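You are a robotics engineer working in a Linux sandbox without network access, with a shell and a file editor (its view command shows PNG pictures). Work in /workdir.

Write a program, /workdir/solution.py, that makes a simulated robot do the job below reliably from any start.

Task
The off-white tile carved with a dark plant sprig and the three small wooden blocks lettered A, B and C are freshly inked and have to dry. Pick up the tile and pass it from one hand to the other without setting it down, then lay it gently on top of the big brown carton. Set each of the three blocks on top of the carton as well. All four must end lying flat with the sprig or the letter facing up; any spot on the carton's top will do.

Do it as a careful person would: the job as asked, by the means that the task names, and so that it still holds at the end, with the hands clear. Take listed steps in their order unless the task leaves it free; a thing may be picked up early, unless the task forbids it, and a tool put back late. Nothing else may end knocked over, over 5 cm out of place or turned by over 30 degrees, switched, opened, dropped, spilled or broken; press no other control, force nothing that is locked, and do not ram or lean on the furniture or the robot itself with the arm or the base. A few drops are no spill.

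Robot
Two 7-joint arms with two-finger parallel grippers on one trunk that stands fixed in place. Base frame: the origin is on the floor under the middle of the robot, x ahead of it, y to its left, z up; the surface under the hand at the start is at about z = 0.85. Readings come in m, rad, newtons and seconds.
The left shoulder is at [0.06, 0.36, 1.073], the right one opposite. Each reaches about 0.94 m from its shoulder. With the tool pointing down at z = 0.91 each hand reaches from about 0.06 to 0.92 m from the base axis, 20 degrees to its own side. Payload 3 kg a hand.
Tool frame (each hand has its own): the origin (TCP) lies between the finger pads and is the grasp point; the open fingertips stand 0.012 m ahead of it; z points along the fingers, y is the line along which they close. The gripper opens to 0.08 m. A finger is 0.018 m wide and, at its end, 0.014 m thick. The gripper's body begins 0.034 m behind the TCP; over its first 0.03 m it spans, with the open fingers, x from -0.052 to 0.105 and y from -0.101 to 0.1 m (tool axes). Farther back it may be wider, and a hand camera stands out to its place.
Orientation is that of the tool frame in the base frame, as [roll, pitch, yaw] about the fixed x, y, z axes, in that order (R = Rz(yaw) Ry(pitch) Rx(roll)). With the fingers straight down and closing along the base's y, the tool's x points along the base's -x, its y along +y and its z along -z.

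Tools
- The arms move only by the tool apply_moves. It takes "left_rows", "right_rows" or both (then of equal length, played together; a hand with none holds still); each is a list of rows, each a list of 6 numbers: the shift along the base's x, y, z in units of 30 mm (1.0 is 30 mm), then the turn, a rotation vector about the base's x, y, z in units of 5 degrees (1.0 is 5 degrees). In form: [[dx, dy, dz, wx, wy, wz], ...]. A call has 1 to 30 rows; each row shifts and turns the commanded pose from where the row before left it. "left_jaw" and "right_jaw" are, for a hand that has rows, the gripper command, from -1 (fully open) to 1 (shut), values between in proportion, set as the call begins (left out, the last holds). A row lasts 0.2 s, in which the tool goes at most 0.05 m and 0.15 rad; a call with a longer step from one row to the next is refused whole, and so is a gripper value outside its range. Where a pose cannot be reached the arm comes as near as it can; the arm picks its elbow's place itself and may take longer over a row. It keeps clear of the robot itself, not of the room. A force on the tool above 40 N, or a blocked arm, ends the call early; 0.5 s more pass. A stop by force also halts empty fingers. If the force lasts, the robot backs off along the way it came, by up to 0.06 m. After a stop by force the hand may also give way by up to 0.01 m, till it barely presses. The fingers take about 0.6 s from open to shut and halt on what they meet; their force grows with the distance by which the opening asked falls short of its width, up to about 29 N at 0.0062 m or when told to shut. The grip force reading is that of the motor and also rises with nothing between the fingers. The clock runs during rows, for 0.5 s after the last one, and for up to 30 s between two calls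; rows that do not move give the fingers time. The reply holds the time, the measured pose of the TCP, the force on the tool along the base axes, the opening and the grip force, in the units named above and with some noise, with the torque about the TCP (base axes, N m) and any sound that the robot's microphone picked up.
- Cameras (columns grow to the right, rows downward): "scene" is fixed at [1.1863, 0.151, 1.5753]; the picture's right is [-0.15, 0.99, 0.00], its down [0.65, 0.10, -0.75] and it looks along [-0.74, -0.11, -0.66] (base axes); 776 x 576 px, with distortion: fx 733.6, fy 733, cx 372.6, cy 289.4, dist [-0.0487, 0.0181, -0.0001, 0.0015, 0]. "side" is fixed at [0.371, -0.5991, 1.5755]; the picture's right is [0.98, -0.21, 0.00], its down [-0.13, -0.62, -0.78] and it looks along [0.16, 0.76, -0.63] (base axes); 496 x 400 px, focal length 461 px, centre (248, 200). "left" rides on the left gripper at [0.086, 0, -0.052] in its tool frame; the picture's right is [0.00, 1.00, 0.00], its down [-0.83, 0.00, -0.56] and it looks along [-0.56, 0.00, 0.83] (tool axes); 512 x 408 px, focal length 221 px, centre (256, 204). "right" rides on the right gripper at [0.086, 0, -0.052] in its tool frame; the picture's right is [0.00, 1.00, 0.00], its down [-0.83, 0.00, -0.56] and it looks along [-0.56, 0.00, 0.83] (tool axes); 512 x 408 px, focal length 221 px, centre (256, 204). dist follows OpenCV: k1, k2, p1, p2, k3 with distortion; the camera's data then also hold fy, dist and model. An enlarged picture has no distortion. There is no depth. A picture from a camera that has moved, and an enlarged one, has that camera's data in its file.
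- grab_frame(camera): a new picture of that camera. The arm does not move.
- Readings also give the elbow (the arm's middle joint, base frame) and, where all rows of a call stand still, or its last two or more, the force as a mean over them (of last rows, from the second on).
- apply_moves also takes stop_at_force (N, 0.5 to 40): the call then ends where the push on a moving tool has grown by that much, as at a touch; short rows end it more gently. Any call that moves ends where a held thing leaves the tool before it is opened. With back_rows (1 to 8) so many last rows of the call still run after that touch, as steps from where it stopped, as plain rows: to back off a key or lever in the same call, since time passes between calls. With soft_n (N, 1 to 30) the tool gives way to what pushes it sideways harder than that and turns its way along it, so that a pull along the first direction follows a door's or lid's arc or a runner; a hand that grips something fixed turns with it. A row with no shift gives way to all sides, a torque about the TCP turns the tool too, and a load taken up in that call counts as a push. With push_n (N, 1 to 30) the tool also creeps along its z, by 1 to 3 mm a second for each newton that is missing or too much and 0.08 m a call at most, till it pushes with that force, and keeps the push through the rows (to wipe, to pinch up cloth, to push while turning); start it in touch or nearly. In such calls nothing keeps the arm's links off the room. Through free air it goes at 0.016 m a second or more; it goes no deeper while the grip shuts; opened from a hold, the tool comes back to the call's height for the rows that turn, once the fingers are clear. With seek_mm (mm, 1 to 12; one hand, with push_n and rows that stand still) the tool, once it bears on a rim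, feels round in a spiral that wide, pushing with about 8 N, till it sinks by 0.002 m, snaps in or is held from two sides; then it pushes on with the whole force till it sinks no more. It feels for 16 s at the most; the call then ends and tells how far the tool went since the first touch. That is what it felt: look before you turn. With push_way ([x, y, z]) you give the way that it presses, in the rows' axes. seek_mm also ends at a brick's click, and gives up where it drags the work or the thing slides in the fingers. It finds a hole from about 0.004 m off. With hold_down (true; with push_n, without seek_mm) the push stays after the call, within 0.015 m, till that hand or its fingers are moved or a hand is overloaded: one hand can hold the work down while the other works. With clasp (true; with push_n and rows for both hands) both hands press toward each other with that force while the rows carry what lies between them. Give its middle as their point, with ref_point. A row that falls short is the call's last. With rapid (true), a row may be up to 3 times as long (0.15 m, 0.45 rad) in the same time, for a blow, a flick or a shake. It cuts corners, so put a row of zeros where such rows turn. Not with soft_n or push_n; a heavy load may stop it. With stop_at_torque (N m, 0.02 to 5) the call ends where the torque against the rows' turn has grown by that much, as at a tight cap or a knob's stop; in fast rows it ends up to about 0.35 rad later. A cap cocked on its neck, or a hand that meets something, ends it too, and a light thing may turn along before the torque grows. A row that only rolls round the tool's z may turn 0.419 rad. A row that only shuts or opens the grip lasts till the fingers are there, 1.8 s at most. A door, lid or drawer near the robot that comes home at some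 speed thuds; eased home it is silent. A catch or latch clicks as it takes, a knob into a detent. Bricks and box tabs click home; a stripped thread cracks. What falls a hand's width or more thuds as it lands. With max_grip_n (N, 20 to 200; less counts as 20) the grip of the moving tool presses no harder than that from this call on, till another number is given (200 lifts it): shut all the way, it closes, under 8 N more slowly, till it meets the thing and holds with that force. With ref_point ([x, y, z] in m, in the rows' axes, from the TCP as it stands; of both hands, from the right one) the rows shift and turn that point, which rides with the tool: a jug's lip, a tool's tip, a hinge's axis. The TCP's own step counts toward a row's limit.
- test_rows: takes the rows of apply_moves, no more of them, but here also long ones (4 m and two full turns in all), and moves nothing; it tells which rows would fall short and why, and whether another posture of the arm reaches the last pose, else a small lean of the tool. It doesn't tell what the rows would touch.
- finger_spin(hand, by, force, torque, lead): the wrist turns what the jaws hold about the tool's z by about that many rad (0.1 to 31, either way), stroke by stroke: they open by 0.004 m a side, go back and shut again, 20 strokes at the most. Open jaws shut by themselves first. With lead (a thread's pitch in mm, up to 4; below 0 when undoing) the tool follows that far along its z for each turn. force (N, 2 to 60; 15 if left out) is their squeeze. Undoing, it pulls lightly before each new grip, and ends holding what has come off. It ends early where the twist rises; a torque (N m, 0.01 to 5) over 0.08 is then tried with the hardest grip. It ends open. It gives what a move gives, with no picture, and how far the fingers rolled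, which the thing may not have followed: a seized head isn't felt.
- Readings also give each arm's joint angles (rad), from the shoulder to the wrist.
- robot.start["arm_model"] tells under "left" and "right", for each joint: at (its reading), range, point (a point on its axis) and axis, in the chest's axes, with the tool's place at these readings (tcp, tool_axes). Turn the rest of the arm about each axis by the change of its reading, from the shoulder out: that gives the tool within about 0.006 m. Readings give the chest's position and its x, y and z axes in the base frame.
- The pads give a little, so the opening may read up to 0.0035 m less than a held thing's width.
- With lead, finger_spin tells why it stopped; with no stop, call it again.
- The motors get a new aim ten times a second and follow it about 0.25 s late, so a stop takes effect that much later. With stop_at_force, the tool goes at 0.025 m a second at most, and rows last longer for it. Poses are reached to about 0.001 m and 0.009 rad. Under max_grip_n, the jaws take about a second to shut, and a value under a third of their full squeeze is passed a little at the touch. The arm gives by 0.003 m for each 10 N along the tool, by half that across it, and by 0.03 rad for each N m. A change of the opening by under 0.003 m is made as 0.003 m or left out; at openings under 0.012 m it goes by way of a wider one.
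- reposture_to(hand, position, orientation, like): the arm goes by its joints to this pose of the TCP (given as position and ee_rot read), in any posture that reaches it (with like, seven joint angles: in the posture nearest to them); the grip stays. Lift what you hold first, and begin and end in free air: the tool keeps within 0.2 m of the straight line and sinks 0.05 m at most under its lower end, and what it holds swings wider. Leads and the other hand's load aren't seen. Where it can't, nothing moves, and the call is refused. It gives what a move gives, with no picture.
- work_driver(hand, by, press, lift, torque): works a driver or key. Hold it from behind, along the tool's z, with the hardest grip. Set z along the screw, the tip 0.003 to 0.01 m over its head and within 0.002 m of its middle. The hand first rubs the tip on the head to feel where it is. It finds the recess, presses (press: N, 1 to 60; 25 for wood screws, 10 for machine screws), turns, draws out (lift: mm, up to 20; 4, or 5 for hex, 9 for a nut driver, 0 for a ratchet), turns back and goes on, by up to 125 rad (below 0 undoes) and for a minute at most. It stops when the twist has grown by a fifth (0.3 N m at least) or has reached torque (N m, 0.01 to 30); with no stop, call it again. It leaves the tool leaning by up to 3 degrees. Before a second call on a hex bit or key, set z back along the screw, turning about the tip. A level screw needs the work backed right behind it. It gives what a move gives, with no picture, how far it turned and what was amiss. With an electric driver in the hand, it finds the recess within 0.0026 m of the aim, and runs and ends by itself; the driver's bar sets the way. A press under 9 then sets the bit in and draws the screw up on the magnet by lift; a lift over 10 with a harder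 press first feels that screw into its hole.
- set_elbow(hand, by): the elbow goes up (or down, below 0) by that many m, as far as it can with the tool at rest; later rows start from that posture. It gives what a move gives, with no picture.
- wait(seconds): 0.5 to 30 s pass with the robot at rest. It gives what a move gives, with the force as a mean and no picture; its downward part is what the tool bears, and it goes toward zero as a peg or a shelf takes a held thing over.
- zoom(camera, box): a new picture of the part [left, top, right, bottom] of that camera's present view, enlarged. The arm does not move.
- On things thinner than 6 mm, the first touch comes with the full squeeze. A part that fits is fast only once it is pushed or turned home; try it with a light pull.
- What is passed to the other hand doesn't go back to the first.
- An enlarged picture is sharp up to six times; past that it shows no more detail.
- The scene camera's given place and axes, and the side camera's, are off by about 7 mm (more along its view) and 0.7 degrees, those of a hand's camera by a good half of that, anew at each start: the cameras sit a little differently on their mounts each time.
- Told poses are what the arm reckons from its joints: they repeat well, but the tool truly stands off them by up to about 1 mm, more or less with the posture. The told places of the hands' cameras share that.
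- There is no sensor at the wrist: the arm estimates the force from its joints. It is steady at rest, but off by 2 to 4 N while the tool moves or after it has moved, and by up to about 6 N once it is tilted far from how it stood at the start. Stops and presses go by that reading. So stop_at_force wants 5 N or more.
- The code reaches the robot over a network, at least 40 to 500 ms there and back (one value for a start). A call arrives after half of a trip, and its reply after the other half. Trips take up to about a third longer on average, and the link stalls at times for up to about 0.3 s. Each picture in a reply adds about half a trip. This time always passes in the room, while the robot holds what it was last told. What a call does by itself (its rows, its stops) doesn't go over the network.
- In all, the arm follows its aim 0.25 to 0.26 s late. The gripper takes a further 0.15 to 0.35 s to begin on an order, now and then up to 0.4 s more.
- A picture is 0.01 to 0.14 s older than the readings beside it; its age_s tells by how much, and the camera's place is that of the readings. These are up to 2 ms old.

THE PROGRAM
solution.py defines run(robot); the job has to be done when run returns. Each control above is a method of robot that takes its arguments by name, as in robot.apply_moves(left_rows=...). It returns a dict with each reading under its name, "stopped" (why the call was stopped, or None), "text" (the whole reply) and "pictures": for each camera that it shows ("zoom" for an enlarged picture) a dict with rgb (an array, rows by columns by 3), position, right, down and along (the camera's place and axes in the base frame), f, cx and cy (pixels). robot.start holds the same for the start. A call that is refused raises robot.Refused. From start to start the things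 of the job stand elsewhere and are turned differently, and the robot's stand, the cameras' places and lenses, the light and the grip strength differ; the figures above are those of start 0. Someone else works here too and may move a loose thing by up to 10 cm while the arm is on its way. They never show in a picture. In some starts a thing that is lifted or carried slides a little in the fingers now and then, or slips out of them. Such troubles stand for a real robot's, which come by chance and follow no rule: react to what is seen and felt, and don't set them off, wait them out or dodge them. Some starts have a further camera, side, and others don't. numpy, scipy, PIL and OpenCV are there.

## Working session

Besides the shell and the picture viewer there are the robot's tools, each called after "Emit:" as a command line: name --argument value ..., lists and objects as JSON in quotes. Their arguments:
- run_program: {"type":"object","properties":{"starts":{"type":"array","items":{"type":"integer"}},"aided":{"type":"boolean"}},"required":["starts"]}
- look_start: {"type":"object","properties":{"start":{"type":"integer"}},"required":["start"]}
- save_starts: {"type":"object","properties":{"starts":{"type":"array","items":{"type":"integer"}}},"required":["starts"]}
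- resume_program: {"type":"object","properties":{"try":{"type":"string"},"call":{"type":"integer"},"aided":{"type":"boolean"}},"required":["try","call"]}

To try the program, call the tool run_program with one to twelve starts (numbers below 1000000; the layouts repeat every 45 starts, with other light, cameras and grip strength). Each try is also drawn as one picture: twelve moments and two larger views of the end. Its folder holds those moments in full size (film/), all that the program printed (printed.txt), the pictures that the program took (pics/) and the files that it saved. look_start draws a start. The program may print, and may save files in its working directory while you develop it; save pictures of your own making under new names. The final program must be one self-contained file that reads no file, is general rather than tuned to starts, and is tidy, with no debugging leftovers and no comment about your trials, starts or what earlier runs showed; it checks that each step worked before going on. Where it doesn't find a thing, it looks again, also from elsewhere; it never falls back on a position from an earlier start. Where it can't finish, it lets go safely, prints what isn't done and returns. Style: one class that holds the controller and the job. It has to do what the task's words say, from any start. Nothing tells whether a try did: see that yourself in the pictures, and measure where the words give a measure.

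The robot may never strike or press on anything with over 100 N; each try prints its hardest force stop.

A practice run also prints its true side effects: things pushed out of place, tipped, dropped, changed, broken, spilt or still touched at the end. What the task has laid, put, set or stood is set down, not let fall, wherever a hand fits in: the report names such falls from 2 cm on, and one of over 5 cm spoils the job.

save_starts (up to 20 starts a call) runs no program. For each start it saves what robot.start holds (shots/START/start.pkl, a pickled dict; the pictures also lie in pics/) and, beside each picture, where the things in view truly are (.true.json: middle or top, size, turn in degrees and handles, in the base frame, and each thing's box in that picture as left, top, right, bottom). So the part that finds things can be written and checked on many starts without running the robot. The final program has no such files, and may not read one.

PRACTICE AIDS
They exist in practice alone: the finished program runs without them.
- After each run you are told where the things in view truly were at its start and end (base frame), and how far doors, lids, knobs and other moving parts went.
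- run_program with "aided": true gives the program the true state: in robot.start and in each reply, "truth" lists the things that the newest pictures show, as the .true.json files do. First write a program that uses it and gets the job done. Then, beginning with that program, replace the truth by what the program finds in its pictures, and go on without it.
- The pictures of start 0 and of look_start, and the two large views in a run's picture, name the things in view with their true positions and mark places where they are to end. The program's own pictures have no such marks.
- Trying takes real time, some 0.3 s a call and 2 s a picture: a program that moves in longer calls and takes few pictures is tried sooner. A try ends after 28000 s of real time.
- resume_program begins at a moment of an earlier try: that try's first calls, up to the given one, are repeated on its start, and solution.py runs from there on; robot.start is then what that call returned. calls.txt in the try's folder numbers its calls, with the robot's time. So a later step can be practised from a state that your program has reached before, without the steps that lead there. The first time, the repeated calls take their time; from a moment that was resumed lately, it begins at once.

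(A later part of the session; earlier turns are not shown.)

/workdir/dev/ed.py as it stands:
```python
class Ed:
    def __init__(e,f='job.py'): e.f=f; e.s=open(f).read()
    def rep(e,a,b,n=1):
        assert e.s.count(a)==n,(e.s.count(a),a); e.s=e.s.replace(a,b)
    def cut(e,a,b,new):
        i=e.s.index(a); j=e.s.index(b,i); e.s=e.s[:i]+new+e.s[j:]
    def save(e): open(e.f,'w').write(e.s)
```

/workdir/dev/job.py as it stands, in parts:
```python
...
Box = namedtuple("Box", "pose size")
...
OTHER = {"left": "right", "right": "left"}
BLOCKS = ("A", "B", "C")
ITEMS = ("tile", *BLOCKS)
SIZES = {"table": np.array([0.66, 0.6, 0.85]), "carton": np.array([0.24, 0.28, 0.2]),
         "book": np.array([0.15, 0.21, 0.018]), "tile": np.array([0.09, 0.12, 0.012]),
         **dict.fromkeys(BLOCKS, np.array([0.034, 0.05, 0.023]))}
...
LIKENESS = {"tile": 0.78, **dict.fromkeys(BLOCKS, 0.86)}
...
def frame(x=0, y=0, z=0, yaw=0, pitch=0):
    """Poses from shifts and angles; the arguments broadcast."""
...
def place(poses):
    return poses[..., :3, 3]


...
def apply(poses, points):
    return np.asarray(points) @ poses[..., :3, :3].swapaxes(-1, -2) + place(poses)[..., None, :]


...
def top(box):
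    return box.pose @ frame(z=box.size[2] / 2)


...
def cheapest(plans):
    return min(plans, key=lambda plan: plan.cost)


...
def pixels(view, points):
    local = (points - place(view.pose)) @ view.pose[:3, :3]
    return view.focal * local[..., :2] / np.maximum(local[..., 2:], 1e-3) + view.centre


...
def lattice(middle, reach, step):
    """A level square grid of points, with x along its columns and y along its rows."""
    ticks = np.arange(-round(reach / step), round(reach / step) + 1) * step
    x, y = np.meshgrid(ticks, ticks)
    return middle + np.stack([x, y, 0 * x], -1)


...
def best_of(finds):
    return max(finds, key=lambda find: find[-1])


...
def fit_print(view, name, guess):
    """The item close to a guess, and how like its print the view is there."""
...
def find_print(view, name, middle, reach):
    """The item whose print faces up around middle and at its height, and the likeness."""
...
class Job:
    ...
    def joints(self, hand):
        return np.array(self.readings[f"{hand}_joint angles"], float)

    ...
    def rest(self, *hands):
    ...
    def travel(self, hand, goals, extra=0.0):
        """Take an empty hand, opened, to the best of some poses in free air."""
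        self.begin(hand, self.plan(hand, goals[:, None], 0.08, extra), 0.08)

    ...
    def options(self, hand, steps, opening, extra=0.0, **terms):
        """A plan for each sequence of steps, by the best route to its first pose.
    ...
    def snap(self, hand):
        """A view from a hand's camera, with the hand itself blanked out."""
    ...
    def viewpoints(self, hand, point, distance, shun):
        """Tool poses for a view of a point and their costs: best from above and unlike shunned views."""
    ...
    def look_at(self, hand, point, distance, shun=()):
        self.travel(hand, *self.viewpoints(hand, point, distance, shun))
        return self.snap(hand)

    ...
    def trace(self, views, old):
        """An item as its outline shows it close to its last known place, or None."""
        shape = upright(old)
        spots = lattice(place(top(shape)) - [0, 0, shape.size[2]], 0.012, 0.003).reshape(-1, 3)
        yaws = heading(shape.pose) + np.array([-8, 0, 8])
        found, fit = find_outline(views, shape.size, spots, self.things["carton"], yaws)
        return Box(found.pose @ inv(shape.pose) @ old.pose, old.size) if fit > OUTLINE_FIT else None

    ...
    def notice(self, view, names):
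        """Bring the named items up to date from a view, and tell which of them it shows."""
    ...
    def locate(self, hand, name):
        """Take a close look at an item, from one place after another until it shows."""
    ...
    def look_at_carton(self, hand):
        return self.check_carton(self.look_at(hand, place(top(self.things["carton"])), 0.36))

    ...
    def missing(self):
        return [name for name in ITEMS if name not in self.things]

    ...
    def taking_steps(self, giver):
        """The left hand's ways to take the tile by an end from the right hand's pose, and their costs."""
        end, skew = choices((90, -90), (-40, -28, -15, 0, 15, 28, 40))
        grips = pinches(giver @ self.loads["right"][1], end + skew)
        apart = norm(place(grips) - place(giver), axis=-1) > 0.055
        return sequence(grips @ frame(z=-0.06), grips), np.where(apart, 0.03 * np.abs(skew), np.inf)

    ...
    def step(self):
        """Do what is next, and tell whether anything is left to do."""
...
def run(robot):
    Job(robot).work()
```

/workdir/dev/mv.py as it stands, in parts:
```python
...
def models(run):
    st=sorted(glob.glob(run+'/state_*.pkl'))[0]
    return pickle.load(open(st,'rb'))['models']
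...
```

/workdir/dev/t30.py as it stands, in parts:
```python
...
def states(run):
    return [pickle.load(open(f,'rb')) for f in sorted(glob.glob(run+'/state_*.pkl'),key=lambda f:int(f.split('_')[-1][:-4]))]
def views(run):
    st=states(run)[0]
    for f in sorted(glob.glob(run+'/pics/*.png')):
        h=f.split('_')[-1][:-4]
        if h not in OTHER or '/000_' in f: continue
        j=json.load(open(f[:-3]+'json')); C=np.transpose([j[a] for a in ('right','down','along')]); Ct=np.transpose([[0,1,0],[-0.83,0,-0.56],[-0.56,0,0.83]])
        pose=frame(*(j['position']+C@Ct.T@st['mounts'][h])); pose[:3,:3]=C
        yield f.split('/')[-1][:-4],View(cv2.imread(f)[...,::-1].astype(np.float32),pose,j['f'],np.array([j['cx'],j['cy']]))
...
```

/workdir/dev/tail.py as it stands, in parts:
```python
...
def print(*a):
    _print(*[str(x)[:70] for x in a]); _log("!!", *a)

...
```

```bash
cd /workdir/dev; python - <<'E'
from ed import Ed
e=Ed()
e.rep('''def fit_print(view, name, guess):
    """The item close to a guess, and how like its print the view is there."""
''','''def fit_print(view, name, guess, glare=0):
    """The item close to a guess, and how like its print the view is there.

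    Light that varies across the face is allowed for as a polynomial of the degree glare.
    """
''')
e.rep("np.c_[np.ones(len(x)), x, y, x * x, x * y, y * y]  # light and glare across the face","np.transpose([x ** i * y ** j for i in range(glare + 1) for j in range(glare + 1 - i)])")
e.rep("box, likeness = fit_print(view, name, old)","box, likeness = fit_print(view, name, old, glare=2)")
e.rep("likeness = [fit_print(view, name, box)[1] for","likeness = [fit_print(view, name, box, glare=2)[1] for")
e.save()
E
cat > t31.py <<'E'
from t30 import *
def one(run):
    S=states(run); out=[]; th={k:Box(*v) for k,v in S[0]['things'].items()}
    for f,v in list(views(run))[:7]:
        for name in BLOCKS:
            for under in ('carton','table'):
                mid=place(top(th[under]))+[0,0,SIZES[name][2]]
                b,l=find_print(v,name,mid,norm(th[under].size[:2])/2)
                if b is None: continue
                true=under=='table' and norm(place(b.pose)-place(th[name].pose))<0.02
                J=pixels(v,apply(top(b),[[0,0,0],[0.001,0,0],[0,0.001,0]])); sv=np.linalg.svd(J[1:]-J[0])[1]
                d=place(v.pose)-place(b.pose)
                out.append((run[-3:],f,name,under,true,l,1/sv[1],d[2]/norm(d)))
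    return out
if __name__=='__main__':
    from multiprocessing import Pool
    R=sum(Pool(2).map(one,sorted(glob.glob('../runs/019_*')+glob.glob('../runs/022_*'))),[])
    T=np.array([r[5:] for r in R if r[4]]); print(np.percentile(T,[0,3,10,50,90,97,100],axis=0))
    for r in sorted([r for r in R if not r[4] and r[5]>0.76],key=lambda r:-r[5]): print(r[:4],np.array(r[5:]))
E
time python t31.py
```

```text
[[0.62 0.85 0.43]
 [0.9  1.13 0.61]
 [0.93 1.44 0.66]
 [0.96 2.45 0.81]
 [0.98 3.86 0.95]
 [0.98 4.46 0.98]
 [0.99 5.23 0.99]]
('109', '007_right', 'B', 'carton') [0.86 3.8  0.63]
('160', '014_left', 'A', 'carton') [0.85 4.79 0.37]
('143', '014_left', 'A', 'carton') [0.84 4.82 0.4 ]
('107', '007_right', 'A', 'carton') [0.84 4.93 0.52]
('154', '007_right', 'B', 'carton') [0.84 3.74 0.64]
('154', '014_left', 'A', 'carton') [0.84 4.87 0.4 ]
('136', '015_left', 'A', 'carton') [0.84 4.89 0.4 ]
('163', '014_left', 'A', 'carton') [0.84 4.84 0.41]
('154', '014_left', 'B', 'carton') [0.83 4.05 0.43]
('147', '014_left', 'A', 'carton') [0.83 4.92 0.39]
('160', '007_right', 'B', 'carton') [0.83 3.73 0.63]
('163', '007_right', 'B', 'carton') [0.82 3.89 0.62]
('160', '014_left', 'B', 'carton') [0.82 4.08 0.42]
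('154', '014_left', 'C', 'carton') [0.82 4.07 0.43]
('109', '005_right', 'B', 'carton') [0.82 2.55 0.77]
('163', '014_left', 'B', 'carton') [0.82 4.08 0.43]
('152', '005_right', 'B', 'carton') [0.82 2.22 0.81]
('107', '005_right', 'B', 'carton') [0.82 2.24 0.81]
('147', '014_left', 'C', 'carton') [0.81 4.92 0.39]
('163', '014_left', 'C', 'carton') [0.8  4.68 0.42]
('163', '005_right', 'B', 'carton') [0.8  2.61 0.75]
('143', '014_left', 'C', 'carton') [0.8  4.82 0.4 ]
('154', '005_right', 'B', 'carton') [0.8  2.51 0.78]
('136', '015_left', 'C', 'carton') [0.79 4.89 0.4 ]
('152', '014_left', 'C', 'carton') [0.79 4.75 0.37]
('173', '014_left', 'A', 'carton') [0.79 4.47 0.43]
('143', '007_right', 'B', 'carton') [0.79 3.49 0.66]
('157', '014_left', 'A', 'carton') [0.78 4.37 0.44]
('173', '007_right', 'B', 'carton') [0.78 3.54 0.65]
('136', '015_left', 'B', 'carton') [0.78 4.08 0.42]
('137', '005_right', 'C', 'table') [0.78 2.53 0.91]
('109', '014_left', 'B', 'carton') [0.78 4.06 0.42]
('160', '005_right', 'B', 'carton') [0.78 2.56 0.76]
('137', '010_left', 'C', 'table') [0.77 2.38 0.56]
('137', '015_left', 'C', 'carton') [0.77 4.4  0.42]
('152', '007_right', 'A', 'carton') [0.77 3.3  0.68]
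('152', '014_left', 'A', 'carton') [0.77 4.37 0.38]
('143', '014_left', 'B', 'carton') [0.77 3.82 0.44]
('109', '012_left', 'A', 'table') [0.76 2.28 0.91]
('136', '005_right', 'B', 'carton') [0.76 2.64 0.73]
('160', '005_right', 'A', 'carton') [0.76 3.5  0.59]
real	1m38.898s
user	3m4.560s
sys	0m6.008s
```

```bash
cd /workdir/dev; python - <<'E'
from ed import Ed
e=Ed()
e.rep("def find_print(view, name, middle, reach):","def find_print(view, name, middle, reach, glare=0):")
e.rep("found.append(fit_print(view, name, guess))","found.append(fit_print(view, name, guess, glare))")
e.rep('''            best = LIKENESS[name]
            for under''','''            best = LIKENESS[name] + 0.03  # other lettering passes for a print more easily from afar
            for under''')
e.cut('''        views = self.look_round(spot + [0, 0, 0.015], 0.2, 3)''','''        spots = lattice(spot, 0.024''','''        alike, views = [other for other in self.missing() if SIZES[other][0] == SIZES[name][0]], []
        for view in self.look_round(spot + [0, 0, 0.015], 0.2):
            views.append(view)
            other, box, likeness = best_of((other, *find_print(view, other, spot + [0, 0, SIZES[name][2]], 0.04, 2))
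                                           for other in alike)
            if likeness > LIKENESS[name]:
                self.things[other] = box
                return
        if not views:
            return
''')
e.rep('''            alike = [other for other in self.missing() if SIZES[other][0] == SIZES[name][0]]
''','')
e.cut('''    def look_at(self, hand''','''    def trace(self''','''    def look_at(self, hand, point, distance):
        self.travel(hand, *self.viewpoints(hand, point, distance, ()))
        return self.snap(hand)

    def look_round(self, point, distance, count=3):
        """Views of a point from one side after another, by the nearer free hand that gets there."""
        views = []
        for hand in sorted(set(OTHER) - set(self.loads), key=lambda hand: norm(point - self.models[hand]["point"][1])):
            other = OTHER[hand]
            rival = self.joints(other) if other in self.loads else self.resting[other]
            while len(views) < count:
                goals, cost = self.viewpoints(hand, point, distance, views)
                plan = cheapest(self.options(hand, goals[:, None], 0.08, cost, rival=rival))
                if np.isinf(plan.cost):
                    break
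                self.rest(*{other} - set(self.loads))
                self.travel(hand, plan.steps)
                views.append(self.snap(hand))
                yield views[-1]

''')
e.cut('''    def locate(self, hand, name):''','''    def check_carton''','''    def locate(self, name):
        """Take a close look at an item, from one place after another until it shows."""
        if not any(self.notice(view, [name]) for view in self.look_round(place(self.things[name].pose), 0.25)):
            raise RuntimeError(f"{name} isn't where it should be")

''')
e.rep("more = self.look_round(point, 0.33, 2)","more = list(self.look_round(point, 0.33, 2))")
e.rep('self.locate(hand, "tile")','self.locate("tile")')
e.rep('self.locate("left", "tile")','self.locate("tile")')
e.rep('self.locate("right", "tile")','self.locate("tile")',2)
e.cut('''        seen = self.notice(self.look_at_carton("right"), ITEMS)''','''    def step(self)''','''        seen = self.notice(self.look_at_carton("right"), ITEMS)
        for name in ITEMS:
            if name not in seen:
                self.locate(name)

''')
e.rep("extra = cost[goal] + 0.5 * (facing == 0) + 1.5 * (lean > 0)","extra = cost[goal] + 1.5 * (lean > 0) + np.where(facing, 0, np.where(lean < 45, 0.5, np.inf))")
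e.rep("(self.joints(other), 0.015) if rival is None else (rival, 0.02)","(self.joints(other), 0.023) if rival is None else (rival, 0.028)")
e.rep("opening[:1])[0] - 0.003)","opening[:1])[0] - 0.001)")
e.rep("0.08).min(0) - 0.004)","0.08).min(0) - 0.001)")
e.rep('''        steps = givers[:, None] @ frame(yaw=roll)
''','''        steps = givers[:, None] @ frame(yaw=[*roll, roll[-1]], z=[0] * len(roll) + [-0.05])
''')
e.rep("middles = place(steps[:, -1] @ hold)","middles = place(steps[:, -2] @ hold)")
e.rep("self.taking_steps(giving.steps[-1])","self.taking_steps(giving.steps[-2])")
e.rep("*giving.steps[1:]]))","*giving.steps[1:-1]]))")
e.save()
E
grep -n "def plan_giving" -A46 job.py
```

```text
1218:    def plan_giving(self):
1219-        """Plan where the right hand offers the tile, rolled over on the way if its print is down."""
1220-        hold = self.loads["right"][1]
1221-        givers = frame(*choices((0.32, 0.38, 0.44), (-0.04, 0.03, 0.1), (1.05, 1.12), (-15, 0, 15, 30))) @ LEVEL
1222-        rolled = (LEVEL @ hold)[2, 2] < 0
1223-        roll = [-180 * rolled] if faces_up(self.things["tile"]) else [0, -90, -180]
1224-        steps = givers[:, None] @ frame(yaw=[*roll, roll[-1]], z=[0] * len(roll) + [-0.05])
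1225-        middles = place(steps[:, -2] @ hold)
1226-        bare = np.min([-gap(middles, self.things["table"], 2),
1227-                       *(gap(middles, box, 2) for box in self.clutter("table", ()) if box.size[2] > 0.01)], 0)
1228-        givings = [plan for plan in self.options("right", steps, 0.012, 10 * np.maximum(0.1 - bare, 0))
1229-                   if np.isfinite(plan.cost)]
1230-        best, least = None, np.inf
1231-        for giving in sorted(givings, key=lambda plan: plan.cost):
1232-            if giving.cost + 2 < least:
1233-                steps, extra = self.taking_steps(giving.steps[-2])
1234-                taking = cheapest(self.options("left", steps, PINCH_OPENING, extra, touch="tile", rival=giving.joints))
1235-                if giving.cost + taking.cost < least:
1236-                    best, least = giving, giving.cost + taking.cost
1237-        if best is None:
1238-            raise RuntimeError("no place to pass the tile")
1239-        return best
1240-
1241-    def hand_over(self):
1242-        """Bring the tile over the table, where the left hand takes it from the right."""
1243-        giving = self.plan_giving()
1244-        self.begin("right", giving._replace(route=[*giving.route, *giving.steps[1:-1]]))
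1245-        self.locate("tile")
1246-        steps, extra = self.taking_steps(self.aims["right"])
1247-        plan = self.plan("left", steps, PINCH_OPENING, extra, touch="tile")
1248-        self.begin("left", plan, PINCH_OPENING)
1249-        self.feel("left", plan.steps[1])
1250-        self.grip("left", "tile", 0.012, 0.012)
1251-        self.release("right", PINCH_OPENING)
1252-        self.back_off("right")
1253-        self.command("left", [[0] * 6])
1254-
1255-    def plan_laying(self, hand, support):
1256-        """Plan to lay the held tile over the edge of a top, with the lower finger just outside."""
1257-        box, hold = self.things[support], self.loads[hand][1]
1258-        edges = box.pose @ rim(box.size, 0.025, 0.05)
1259-        edge, skew = choices(np.arange(len(edges)), (-35, -25, -15, 0, 15, 25, 35))
1260-        tools = frame(z=SIZES["tile"][2] / 2, yaw=skew) @ LEVEL @ inv(frame(*place(hold)))
1261-        inset = -apply(tools, TIPS)[..., 0].max(1) - 0.009
1262-        tools = edges[edge] @ frame(inset) @ tools
1263-        free = footprint_gaps(tools @ hold, SIZES["tile"], self.clutter(support, ["tile"])).min(1) > 0.02
1264-        inside = -gap(place(tools @ hold), box, 2)
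```

```bash
cd /workdir; ls; ls dev; wc dev/job.py; sed -n 1,520p dev/job.py
```

```text
dev
pics
runs
shots
solution.py
start0
b.txt
c.txt
common.py
core.py
d1.py
ed.py
exp.py
job.py
job_v1.py
job_v2.py
job_v3.py
kin.py
lay.py
m0.png
m1.png
m2.png
m3.png
m_all.txt
mk.sh
mock.py
mount.pkl
mv.py
o.png
o2.png
plain.py
plain2.py
rep.sh
sheet.py
t1.py
t10.py
t11.py
t12.py
t13.py
t14.py
t2.py
t20.py
t21.py
t22.py
t23.py
t24.py
t25.py
t26.py
t27.py
t28.py
t29.py
t3.py
t30.pkl
t30.py
t31.py
t4.py
t5.py
t6.py
t7.py
t8.py
t9.py
tail.py
v1.py
v2.py
v3.py
vision.py
x1.py
x2.py
x3.py
 1466  9110 77447 dev/job.py
"""Pass the inked tile from hand to hand, then set it and three type blocks on the carton.

The tile is wider than the jaws open, so the left hand slides it partly over the table's edge,
where the right hand can pinch its blank end. The left hand takes it by the other end, lays it on
the carton's rim and pushes it in. The blocks are gripped by their sides.

Poses are 4 x 4 matrices in the base frame, mostly in batches. Angles are in degrees.
"""
from collections import namedtuple

import cv2
import numpy as np
from numpy.linalg import inv, norm
from scipy.optimize import minimize
from scipy.spatial.distance import cdist
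from scipy.spatial.transform import Rotation

Box = namedtuple("Box", "pose size")
View = namedtuple("View", "rgb pose focal centre")
Plan = namedtuple("Plan", "cost choice posture route steps joints")
Grasp = namedtuple("Grasp", "hand name plan opening hold")

OTHER = {"left": "right", "right": "left"}
BLOCKS = ("A", "B", "C")
ITEMS = ("tile", *BLOCKS)
SIZES = {"table": np.array([0.66, 0.6, 0.85]), "carton": np.array([0.24, 0.28, 0.2]),
         "book": np.array([0.15, 0.21, 0.018]), "tile": np.array([0.09, 0.12, 0.012]),
         **dict.fromkeys(BLOCKS, np.array([0.034, 0.05, 0.023]))}
TABLE_TOP = SIZES["table"][2]
CARTON_TOP = TABLE_TOP + SIZES["carton"][2]

# The prints as pen strokes, in mm from the middle of the face: width, then x, y of each point.
PRINTS = {
    "tile": [(0.8, -32.5, -43.4, 32.5, -43.4, 32.5, 43.4, -32.5, 43.4, -32.5, -43.4),
             (2, 1, -39, 1, -25), (14, 1.3, -20, 0, -8), (4, -1, -5, -1.3, 32),
             (4, -3, -8, -15.5, 19), (4, 3, -8, 19, 19)],
    "A": [(6, -0.6, 11, -8, -10.5), (2.6, 2.4, 12.5, 11.9, -12.3), (2.2, -3, -3.6, 8, -3.6),
          (1.8, -13.3, -12.5, -3, -12.5), (1.8, 7.3, -12.5, 13.8, -12.5)],
    "B": [(6.8, 7.2, 11.3, 7.2, -10.8), (2, 13.3, 13.7, -4, 13.7), (2, 13.3, -13.1, -5, -13.1),
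          (2, 4, 1.1, -5, 1.1), (6.6, -6.3, 10.5, -7.6, 8, -6.3, 5.3),
          (6.8, -8, -2.6, -9.9, -6, -8, -9.8)],
    "C": [(6.6, 7.6, 8, 9.9, 2.5, 9.9, -2.5, 7.6, -7.6),
          (2.2, -10.1, 7, -10.1, 11.7, -2, 13.1, 4, 12.3, 8, 9),
          (2.2, -10.3, -6, -9.8, -11.3, -2, -12.6, 4, -11.8, 8, -8.5)],
}
LIKENESS = {"tile": 0.78, **dict.fromkeys(BLOCKS, 0.86)}
OUTLINE_FIT = 0.5

# Tool orientations: fingers down, and fingers ahead with one jaw above the other.
DOWN = np.diag([-1.0, 1, -1, 1])
LEVEL = np.array([[0.0, 0, 1, 0], [-1, 0, 0, 0], [0, -1, 0, 0], [0, 0, 0, 1]])
LENS = (0.086, 0, -0.052)
# Where the lens goes for an overview (x, y, z, yaw, tilt); the last place is the hand's rest.
LOOKOUTS = {"right": [(0.50, -0.24, 1.42, 0, 10), (0.36, -0.34, 1.42, 15, 0)],
            "left": [(0.55, 0.17, 1.27, 0, 25), (0.40, 0.21, 1.30, 0, 20), (0.28, 0.38, 1.40, 0, 10)]}

# The hand and one shut finger as balls in the tool frame: x, y, z, radius.
PALM = np.array([(0, y, z, 0.03) for y in (-0.074, -0.037, 0, 0.037, 0.074) for z in (-0.062, -0.08)]
                + [(-0.03, 0, -0.058, 0.026), (0.082, 0, -0.057, 0.028), (0.045, 0, -0.075, 0.02),
                   (0, 0, -0.12, 0.048), (-0.045, 0, -0.125, 0.04), (0, 0, -0.17, 0.048),
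                   (0, 0, -0.235, 0.052)])
FINGER = np.array([(-0.003, 0.007, 0.004, 0.008), (0.003, 0.007, 0.004, 0.008),
                   (0, 0.011, -0.011, 0.011), (0, 0.014, -0.028, 0.013)])
TIPS = ((-0.009, 0, 0.012), (0.009, 0, 0.012))
# For each joint, in radians: how widely other postures are tried, and the most it turns in one stage.
SCATTER = np.array([0.8, 0.5, 0.8, 0.4, 1.2, 0.5, 1.2])
STAGE = np.array([0.6, 0.6, 0.6, 0.6, 0.9, 0.9, 2.0])
PINCH_OPENING = 0.044
HOVER = 0.08
LEANS = np.array([0, 15, -15, 30, -25, 40, -35, 50])
PATIENCE = 8


# ---------------------------------------------------------------- geometry

def frame(x=0, y=0, z=0, yaw=0, pitch=0):
    """Poses from shifts and angles; the arguments broadcast."""
    x, y, z, yaw, pitch = np.broadcast_arrays(x, y, z, yaw, pitch)
    turns = Rotation.from_euler("ZY", np.c_[yaw.ravel(), pitch.ravel()], degrees=True)
    poses = np.tile(np.eye(4), x.shape + (1, 1))
    poses[..., :3, :3] = turns.as_matrix().reshape(x.shape + (3, 3))
    poses[..., :3, 3] = np.stack([x, y, z], -1)
    return poses


def choices(*values):
    """Every combination of the values, as one flat array for each argument."""
    return [grid.ravel() for grid in np.meshgrid(*values, indexing="ij")]


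def sequence(*poses):
    """Batches of poses joined into a batch of paths."""
    return np.stack(np.broadcast_arrays(*poses), -3)


def place(poses):
    return poses[..., :3, 3]


def heading(poses):
    return np.degrees(np.arctan2(poses[..., 1, 0], poses[..., 0, 0]))


def apply(poses, points):
    return np.asarray(points) @ poses[..., :3, :3].swapaxes(-1, -2) + place(poses)[..., None, :]


def turn_between(start, goal):
    turns = goal[..., :3, :3] @ start[..., :3, :3].swapaxes(-1, -2)
    return Rotation.from_matrix(turns.reshape(-1, 3, 3)).as_rotvec().reshape(turns.shape[:-1])


def span(start, goal, lever=0.3):
    """The length of a move, in which a turn counts as the arc of a lever."""
    return np.maximum(norm(place(goal) - place(start), axis=-1),
                      lever * norm(turn_between(start, goal), axis=-1))


def between(start, goal, count):
    """Evenly spaced poses on the way from one batch of poses to another, ending at the goal."""
    turn = turn_between(start, goal)
    for share in np.arange(1, count + 1) / count:
        poses = start + share * (goal - start)
        poses[:, :3, :3] = Rotation.from_rotvec(share * turn).as_matrix() @ start[:, :3, :3]
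        yield poses


def top(box):
    return box.pose @ frame(z=box.size[2] / 2)


def face_turns():
    """The turns of a box that bring each of its six faces to the top."""
    return frame(yaw=[0, 0, 0, 0, 90, 90], pitch=[0, 90, 180, -90, 90, -90])


def upright(box):
    """The same box, with its axes renamed so that z is the one that points up."""
    turn = max(face_turns(), key=lambda turn: (box.pose @ turn)[2, 2])
    return Box(box.pose @ turn, np.abs(box.size @ turn[:3, :3]))


def faces_up(box):
    return box.pose[2, 2] > 0.9


def gap(points, box, axes=3):
    """Distance of points from a box, negative inside it; with two axes, as seen from above."""
    beyond = (np.abs((points - place(box.pose)) @ box.pose[:3, :3]) - box.size / 2)[..., :axes]
    return norm(np.maximum(beyond, 0), axis=-1) + np.minimum(beyond.max(-1), 0)


def hidden(points, eyes, box):
    """Whether a box stands between points and the eyes that look at them."""
    start, end = (np.subtract(p, place(box.pose)) @ box.pose[:3, :3] for p in (points, eyes))
    shares = np.array([(side * box.size / 2 - start) / (end - start + 1e-9) for side in (1, -1)])
    return shares.min(0).max(-1).clip(0, 1) < shares.max(0).min(-1).clip(0, 1)


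def rim(size, spacing, inset=0.0):
    """Frames along the edges of a box's top, in the box's frame, with x pointing inward."""
    sides = []
    for side in range(4):
        depth, half = size[side % 2] / 2, size[1 - side % 2] / 2 - inset
        along = np.linspace(-half, half, round(2 * half / spacing) + 1)
        sides.append(frame(yaw=90 * side) @ frame(-depth, along, size[2] / 2))
    return np.concatenate(sides)


def hull(size):
    """Points along the upper and lower edges of a box, in its frame."""
    points = place(rim(size, 0.03))
    return np.vstack([points, -points])


def footprint_gaps(poses, size, boxes):
    """How far a thing at each of the poses is from each of the boxes, as seen from above."""
    points = apply(poses, np.vstack([place(rim(size, 0.025)), np.zeros(3)]))
    return np.stack([gap(points, box, 2).min(-1) for box in boxes], -1)


def spots_on(box, spacing, inset):
    """A grid of x and y on a box's top, in the box's frame."""
    return choices(*(np.linspace(-half, half, round(2 * half / spacing) + 1)
                     for half in box.size[:2] / 2 - inset))


def pinches(tiles, ways, skews=0):
    """Level tool poses at the rim of each tile, aimed at its middle along some ways, or skew to that."""
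    to_rim = 1 / np.abs(frame(yaw=ways)[:, :2, 0] / SIZES["tile"][:2] * 2).max(1)
    inward = frame(-np.minimum(to_rim - 0.009, 0.056), yaw=skews)
    return tiles[..., None, :, :] @ frame(yaw=ways) @ inward @ LEVEL


def settings(hold, size):
    """For each lean, the tool pose that sets a held block on the origin, how far the block then
    has to tip to lie flat, and whether its print will face up (1), aside (0) or down (-1)."""
    tools = frame(pitch=LEANS) @ DOWN
    blocks = tools @ hold
    rises = blocks[:, 2, :3]
    tools = frame(z=np.abs(rises) @ size / 2) @ frame(*-place(blocks).T) @ tools
    return tools, np.degrees(np.arccos(np.abs(rises).max(1).clip(0, 1))), np.rint(rises[:, 2])


def setting_costs(hold, size):
    _, tipping, facing = settings(hold, size)
    return np.where(tipping < 17, 0.1 * tipping + 3 * (1 - facing), np.inf)


def pushers(tiles, goals):
    """Tool poses in the tile's frame, and openings, for two fingers to push tiles to their goals.

    The fingers bear on one side if the way is nearly square to it, or else astride a corner.
    """
    half, ways = SIZES["tile"][:2] / 2, place(inv(tiles) @ goals)[:, :2]
    signs = np.sign(ways) * (np.abs(ways) > 0.26 * norm(ways, axis=1, keepdims=True))
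    astride = signs.all(1)
    middles = -signs * half / (1 + astride[:, None])
    yaw = np.degrees(np.arctan2(signs[:, 1] * half[0], signs[:, 0] * half[1]))
    return frame(*middles.T, 0.009, yaw) @ frame(-0.009), np.where(astride, norm(half), PINCH_OPENING)


def cheapest(plans):
    return min(plans, key=lambda plan: plan.cost)


def with_lens_at(x, y, z, yaw, tilt):
    return frame(x, y, z, yaw, tilt) @ DOWN @ inv(frame(*LENS))


# ---------------------------------------------------------------- arm model

def chain(model, joints):
    """Tool poses, and a point on each joint's axis with that axis, for a batch of joint angles."""
    turns = ((joints - model["at"])[..., None] * model["axis"]).reshape(-1, 3)
    turns = Rotation.from_rotvec(turns).as_matrix().reshape(-1, 7, 3, 3)
    turn, shift, points, axes = np.tile(np.eye(3), (len(joints), 1, 1)), 0, [], []
    for i, (point, axis) in enumerate(zip(model["point"], model["axis"])):
        points.append(turn @ point + shift)
        axes.append(turn @ axis)
        turn = turn @ turns[:, i]
        shift = points[-1] - turn @ point
    tool = np.tile(np.eye(4), (len(joints), 1, 1))
    tool[:, :3, :3], tool[:, :3, 3] = turn @ model["tool_axes"].T, turn @ model["tcp"] + shift
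    return tool, np.stack(points, 1), np.stack(axes, 1)


def solve(model, joints, goals):
    """The least change of the joints that brings the tool to goals close by."""
    for _ in range(4):
        tool, points, axes = chain(model, joints)
        twist = np.cross(tool[:, :3, :3], goals[:, :3, :3], axis=1).sum(2) / 2
        error = np.c_[place(goals) - place(tool), 0.3 * twist]
        effect = np.concatenate([np.cross(axes, place(tool)[:, None] - points), 0.3 * axes], 2)
        pull = np.linalg.solve(effect.swapaxes(1, 2) @ effect + 1e-4 * np.eye(6), error[..., None])
        joints = np.clip(joints + (effect @ pull)[..., 0], *model["range"].T)
    return joints, norm(error, axis=1)


def postures_at(model, seeds, tools):
    """Joint angles for tool poses, each found by starting from a seed, and their errors."""
    for poses in between(chain(model, seeds)[0], tools, 12):
        seeds, error = solve(model, seeds, poses)
    return seeds, error


def slack_of(model, joints):
    """How far the joints are from the ends of their ranges, and the elbow from stretching."""
    return np.minimum(np.abs(joints[..., None] - model["range"]).min((1, 2)), joints[:, 3] - 0.47)


def outstretch(model, tools):
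    """The way from the shoulder to the wrist."""
    return apply(tools, [[0, 0, -0.21]])[..., 0, :] - model["point"][1]


def stretch(model, tools):
    """The least share of its length that the arm needs for tool poses."""
    arm = outstretch(model, tools)
    along = (arm * tools[..., :3, 2]).sum(-1)
    return np.hypot(np.sqrt((arm ** 2).sum(-1) - along ** 2) - 0.088, along) / 0.72


def aloft(model, tools):
    """The tool poses raised above the carton's top, and drawn in as far as that height demands."""
    height = CARTON_TOP + 0.08 + 0.05 * np.abs(tools[:, 2, 1])
    tools = frame(z=np.maximum(height - place(tools)[:, 2], 0)) @ tools
    arm = outstretch(model, tools)
    allowed = np.sqrt(np.maximum(0.74 ** 2 - arm[:, 2] ** 2, 0.1))
    return frame(*arm[:, :2].T * np.minimum(allowed / norm(arm[:, :2], axis=1) - 1, 0)) @ tools


def arm_balls(model, joints, opening, cargo=np.zeros((0, 3))):
    """Centres and radii of balls that cover the arm, from the shoulder to the fingers and their cargo."""
    tool, points, axes = chain(model, joints)
    shoulder, elbow, wrist = points[:, 1], points[:, 3], points[:, 4]
    fore = axes[:, 4] * np.sign(((wrist - elbow) * axes[:, 4]).sum(1))[:, None]
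    arm = [(shoulder + 0.055 * axes[:, 1], 0.07), (shoulder - 0.055 * axes[:, 1], 0.07),
           (shoulder + 0.75 * (points[:, 2] - shoulder), 0.065), (elbow + 0.055 * axes[:, 3], 0.065),
           (elbow - 0.055 * axes[:, 3], 0.065), (wrist - 0.31 * fore, 0.062),
           (wrist - 0.23 * fore, 0.06), (wrist - 0.15 * fore + 0.05 * axes[:, 5], 0.05),
           (wrist - 0.075 * fore + 0.08 * axes[:, 5], 0.045), (wrist + 0.07 * axes[:, 5], 0.06),
           (wrist, 0.058)]
    finger = FINGER[:, :3] + np.reshape(opening, (-1, 1, 1)) * [0, 0.5, 0]
    centres = [np.stack([centre for centre, _ in arm], 1), apply(tool, PALM[:, :3]),
               apply(tool, finger), apply(tool, finger * [1, -1, 1]), apply(tool, cargo)]
    radii = np.r_[[radius for _, radius in arm], PALM[:, 3], FINGER[:, 3], FINGER[:, 3], np.zeros(len(cargo))]
    return np.concatenate(centres, 1), radii


# ---------------------------------------------------------------- vision

def pixels(view, points):
    local = (points - place(view.pose)) @ view.pose[:3, :3]
    return view.focal * local[..., :2] / np.maximum(local[..., 2:], 1e-3) + view.centre


def shades(view, at):
    """The colours at a grid of pixel places; NaN where the view has none."""
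    return cv2.remap(view.rgb, at.astype(np.float32), None, cv2.INTER_LINEAR, borderValue=(np.nan,) * 3)


def sample(view, points):
    return shades(view, pixels(view, points))


def lattice(middle, reach, step):
    """A level square grid of points, with x along its columns and y along its rows."""
    ticks = np.arange(-round(reach / step), round(reach / step) + 1) * step
    x, y = np.meshgrid(ticks, ticks)
    return middle + np.stack([x, y, 0 * x], -1)


def colour(rgb):
    return np.log(rgb + 12)


def warmth(rgb):
    return colour(rgb[..., :1]) - colour(rgb[..., 2:])


def redness(rgb):
    return colour(rgb[..., :1]) - colour(rgb[..., 1:2])


def best_of(finds):
    return max(finds, key=lambda find: find[-1])


def polish(misfit, box, stride):
    """The box, shifted and turned a little to where it fits best, and its misfit there."""
    def moved(by):
        return Box(box.pose @ frame(by[0], by[1], yaw=np.degrees(2 * by[2] / box.size[0])), box.size)

    options = dict(initial_simplex=np.eye(4, 3, -1) * stride, xatol=1e-4, fatol=1e-3)
    best = minimize(lambda by: misfit(moved(by)), np.zeros(3), method="Nelder-Mead", options=options)
    return moved(best.x), best.fun


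def find_mount(view, tool, opening):
    """How far a hand's camera sits off its told place, from the seams of the finger pads."""
    run = np.linspace(0.002, 0.013, 8)[:, None]
    seam = np.vstack([run * [0, 0, 1], run * [-1, 0, 0]]) + [0.008, 0.01 + opening / 2, -0.0047]
    to_white = np.repeat([[0, 0.0007, 0], [0, 0, -0.001]], len(run), 0)
    points = np.vstack([(seam + way * to_white) * [1, side, 1] for way in (1, -1) for side in (1, -1)])
    offset = np.zeros(3)
    for step in (0.001, 0.0002):
        trials = offset + np.stack(choices(*[np.arange(-14, 15) * step] * 3), 1)
        white, pad = np.split(colour(sample(view, apply(tool, points - trials[:, None])))[..., 2], 2, 1)
        offset = trials[np.nanargmax(np.tanh(white - pad).mean(1))]
    return offset


def drawing(name, step, blur):
    """The face of an item as a square picture, 1 where it is blank and 0 where it is inked."""
    side, fine = 2 * round(SIZES[name][1] / 2 / step) + 1, 9
    scale = fine * 0.001 / step
    canvas = np.ones((side * fine, side * fine), np.float32)
    for width, *stroke in PRINTS[name]:
        points = np.rint(np.reshape(stroke, (-1, 2)) * scale + side * fine // 2).astype(np.int32)
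        cv2.polylines(canvas, [points], False, 0, max(1, round(width * scale) - 1))
    canvas = cv2.resize(canvas, (side, side), interpolation=cv2.INTER_AREA)
    return cv2.GaussianBlur(canvas, (0, 0), blur / step)


def softened(view, point, blur):
    """The view blurred by at least so many metres around a point, and the blur that it then has."""
    pixel = norm(point - place(view.pose)) / view.focal
    if blur < 0.9 * pixel:
        return view, 0.8 * pixel
    return view._replace(rgb=cv2.GaussianBlur(view.rgb, (0, 0), np.sqrt((blur / pixel) ** 2 - 0.64))), blur


def fit_print(view, name, guess, glare=0):
    """The item close to a guess, and how like its print the view is there.

    Light that varies across the face is allowed for as a polynomial of the degree glare.
    """
    step = guess.size[0] / 36
    view, blur = softened(view, place(guess.pose), 0.85 * step)
    face = drawing(name, step, blur)
    grid = lattice(0, len(face) // 2 * step, step)
    inside = np.all(np.abs(grid[..., :2]) < guess.size[:2] / 2 - max(0.002, 2 * blur), -1)
    points = grid[inside] + [0, 0, guess.size[2] / 2]
    x, y, _ = points.T / step
    trends = np.transpose([x ** i * y ** j for i in range(glare + 1) for j in range(glare + 1 - i)])

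    def misfit(box):
        shade = sample(view, apply(box.pose, points)[None])[0, :, :2].sum(1)
        seen = np.isfinite(shade)
        if seen.mean() < 0.7:
            return 0.0
        basis, both = trends[seen], np.c_[shade, face[inside]][seen]
        spread = np.cov((both - basis @ np.linalg.solve(basis.T @ basis, basis.T @ both)).T)
        return -spread[0, 1] / np.sqrt((spread[0, 0] + 20) * spread[1, 1])

    box, unlikeness = polish(misfit, guess, 2 * step)
    return box, -unlikeness


def find_print(view, name, middle, reach, glare=0):
    """The item whose print faces up around middle and at its height, and the likeness."""
    size = SIZES[name]
    step = 0.004 if name == "tile" else 0.002
    grid = lattice(middle, reach + size[1] / 2, step)
    shade = sample(softened(view, middle, step / 2)[0], grid)[..., :2].sum(-1)
    if np.isnan(shade).all():
        return None, 0.0
    shade = np.nan_to_num(shade - np.nanmedian(shade))
    face = drawing(name, step, 0.7 * step)
    half = len(face) // 2
    disc = (norm(lattice(0, half, 1), axis=2) <= size[0] / 2 / step - 0.3).astype(np.float32)
    variance = cv2.filter2D(shade ** 2, -1, disc) - cv2.filter2D(shade, -1, disc) ** 2 / disc.sum()
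    yaws, matches = np.arange(0.0, 360, 12), []
    for yaw in yaws:
        kernel = cv2.warpAffine(face, cv2.getRotationMatrix2D((half, half), -yaw, 1), face.shape)
        kernel = (kernel - kernel[disc > 0].mean()) * disc
        matches.append(cv2.filter2D(shade, -1, kernel / norm(kernel)))
    score = np.max(matches, 0) / np.sqrt(np.maximum(variance, 0) + 60 * disc.sum())
    found = []
    for _ in range(3):
        row, column = np.unravel_index(score.argmax(), score.shape)
        yaw = yaws[np.argmax([match[row, column] for match in matches])]
        guess = Box(frame(*grid[row, column], yaw) @ frame(z=-size[2] / 2), size)
        found.append(fit_print(view, name, guess, glare))
        cv2.circle(score, (int(column), int(row)), len(face) // 3, -1, -1)
    return best_of(found)


def outline_fits(views, poses, size, screen, blur):
    """How well the edges of a box, at each of the poses, lie on edges in the views."""
    edges = np.array([np.roll((0, a, b), axis) for axis in range(3) for a in (-1, 1) for b in (-1, 1)])
    points = (edges + (edges == 0) * np.linspace(-0.7, 0.7, 5)[:, None, None]) * size / 2
    world, into_box = apply(poses, points.reshape(-1, 3)).reshape(-1, *points.shape), inv(poses)
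    total, weight = 0, 20
    for view in views:
        eye, at = place(view.pose), pixels(view, world)
        run = at[:, -1] - at[:, 0]
        length = norm(run, axis=-1)
        width = np.maximum(blur * view.focal / norm(place(poses) - eye, axis=1), 1)
        across = run[..., ::-1] * [1, -1] * (width[:, None] / (length + 1e-6))[..., None]
        one, other = (shades(view, (at + side * across[:, None]).reshape(len(poses), -1, 2)) for side in (1, -1))
        steps = (colour(one) - colour(other)).reshape(world.shape)
        fits = (steps.mean(1) ** 2).sum(-1) / ((steps ** 2).sum(-1).mean(1) + 0.12 ** 2)
        length *= (apply(into_box, [eye]) * edges > size / 2).any(-1) & np.isfinite(fits)
        length *= ~hidden(world[:, 2], eye, screen)
        total, weight = total + (np.nan_to_num(fits) * length).sum(1), weight + length.sum(1)
    return total / weight


def find_outline(views, size, spots, screen, yaws):
    """The box that fits the views' edges best while it stands on one of the spots, and how well."""
    trials = frame(*(spots + [0, 0, size[2] / 2]).T, np.reshape(yaws, (-1, 1))).reshape(-1, 4, 4)
    parts = np.array_split(trials, len(trials) // 3000 + 1)
    fits = np.concatenate([outline_fits(views, poses, size, screen, 0.003) for poses in parts])
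    box = Box(trials[fits.argmax()], size)
    for blur in (0.002, 0):
        box, misfit = polish(lambda trial: -outline_fits(views, trial.pose[None], size, screen, blur)[0], box, 0.002)
    return box, -misfit


def find_plain(views, name, spots, screen):
    """An item's shape, lying on any face on one of the spots, and how well it fits the views."""
    turns, stride = ([0], 6) if name == "tile" else ([0, 1, 4], 12)
    sizes = [np.abs(SIZES[name] @ turn[:3, :3]) for turn in face_turns()[turns]]
    return best_of(find_outline(views, size, spots, screen, np.arange(0, 180, stride)) for size in sizes)


def ways_to_lie(shape, name):
    """The poses of an item that give it a shape, with its print not facing up."""
    poses = (shape.pose @ frame(yaw=[0, 90, 180, -90])[:, None] @ inv(face_turns()[1:])).reshape(-1, 4, 4)
    return [Box(pose, SIZES[name]) for pose in poses
            if np.allclose(np.abs(shape.pose[:3, :3].T @ pose[:3, :3]) @ SIZES[name], shape.size)]


def letter_evidence(views, name, box):
    """How much the views speak for (positive) or against an item's print being where a box has it."""
    sights = [place(inv(top(box)) @ view.pose) for view in views]
    likeness = [fit_print(view, name, box, glare=2)[1] for view, sight in zip(views, sights) if sight[2] > 0.3 * norm(sight)]
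    return max(likeness) - 0.7 if likeness else 0.0


def unprinted(view):
    """The view without its thin dark marks, which would pass for edges."""
    rgb = cv2.morphologyEx(np.nan_to_num(view.rgb), cv2.MORPH_CLOSE, np.ones((9, 9)))
    return view._replace(rgb=rgb + 0 * view.rgb)


def find_box(views, size, middle, reach, step, feature, bears=()):
    """The box whose top, around middle and at its height, fits the views' edges, and how well.

    The points that it bears have to lie over it.
    """
    views = [unprinted(view) for view in views]
    radius = np.hypot(*size[:2]) / 2
    grid = lattice(middle, reach + radius, step)
    fine = lattice(middle, len(grid) * 3 // 2 * step / 3, step / 3)
    slopes = []
    for view in views:
        image = feature(cv2.resize(sample(view, fine), grid.shape[:2], interpolation=cv2.INTER_AREA))
```

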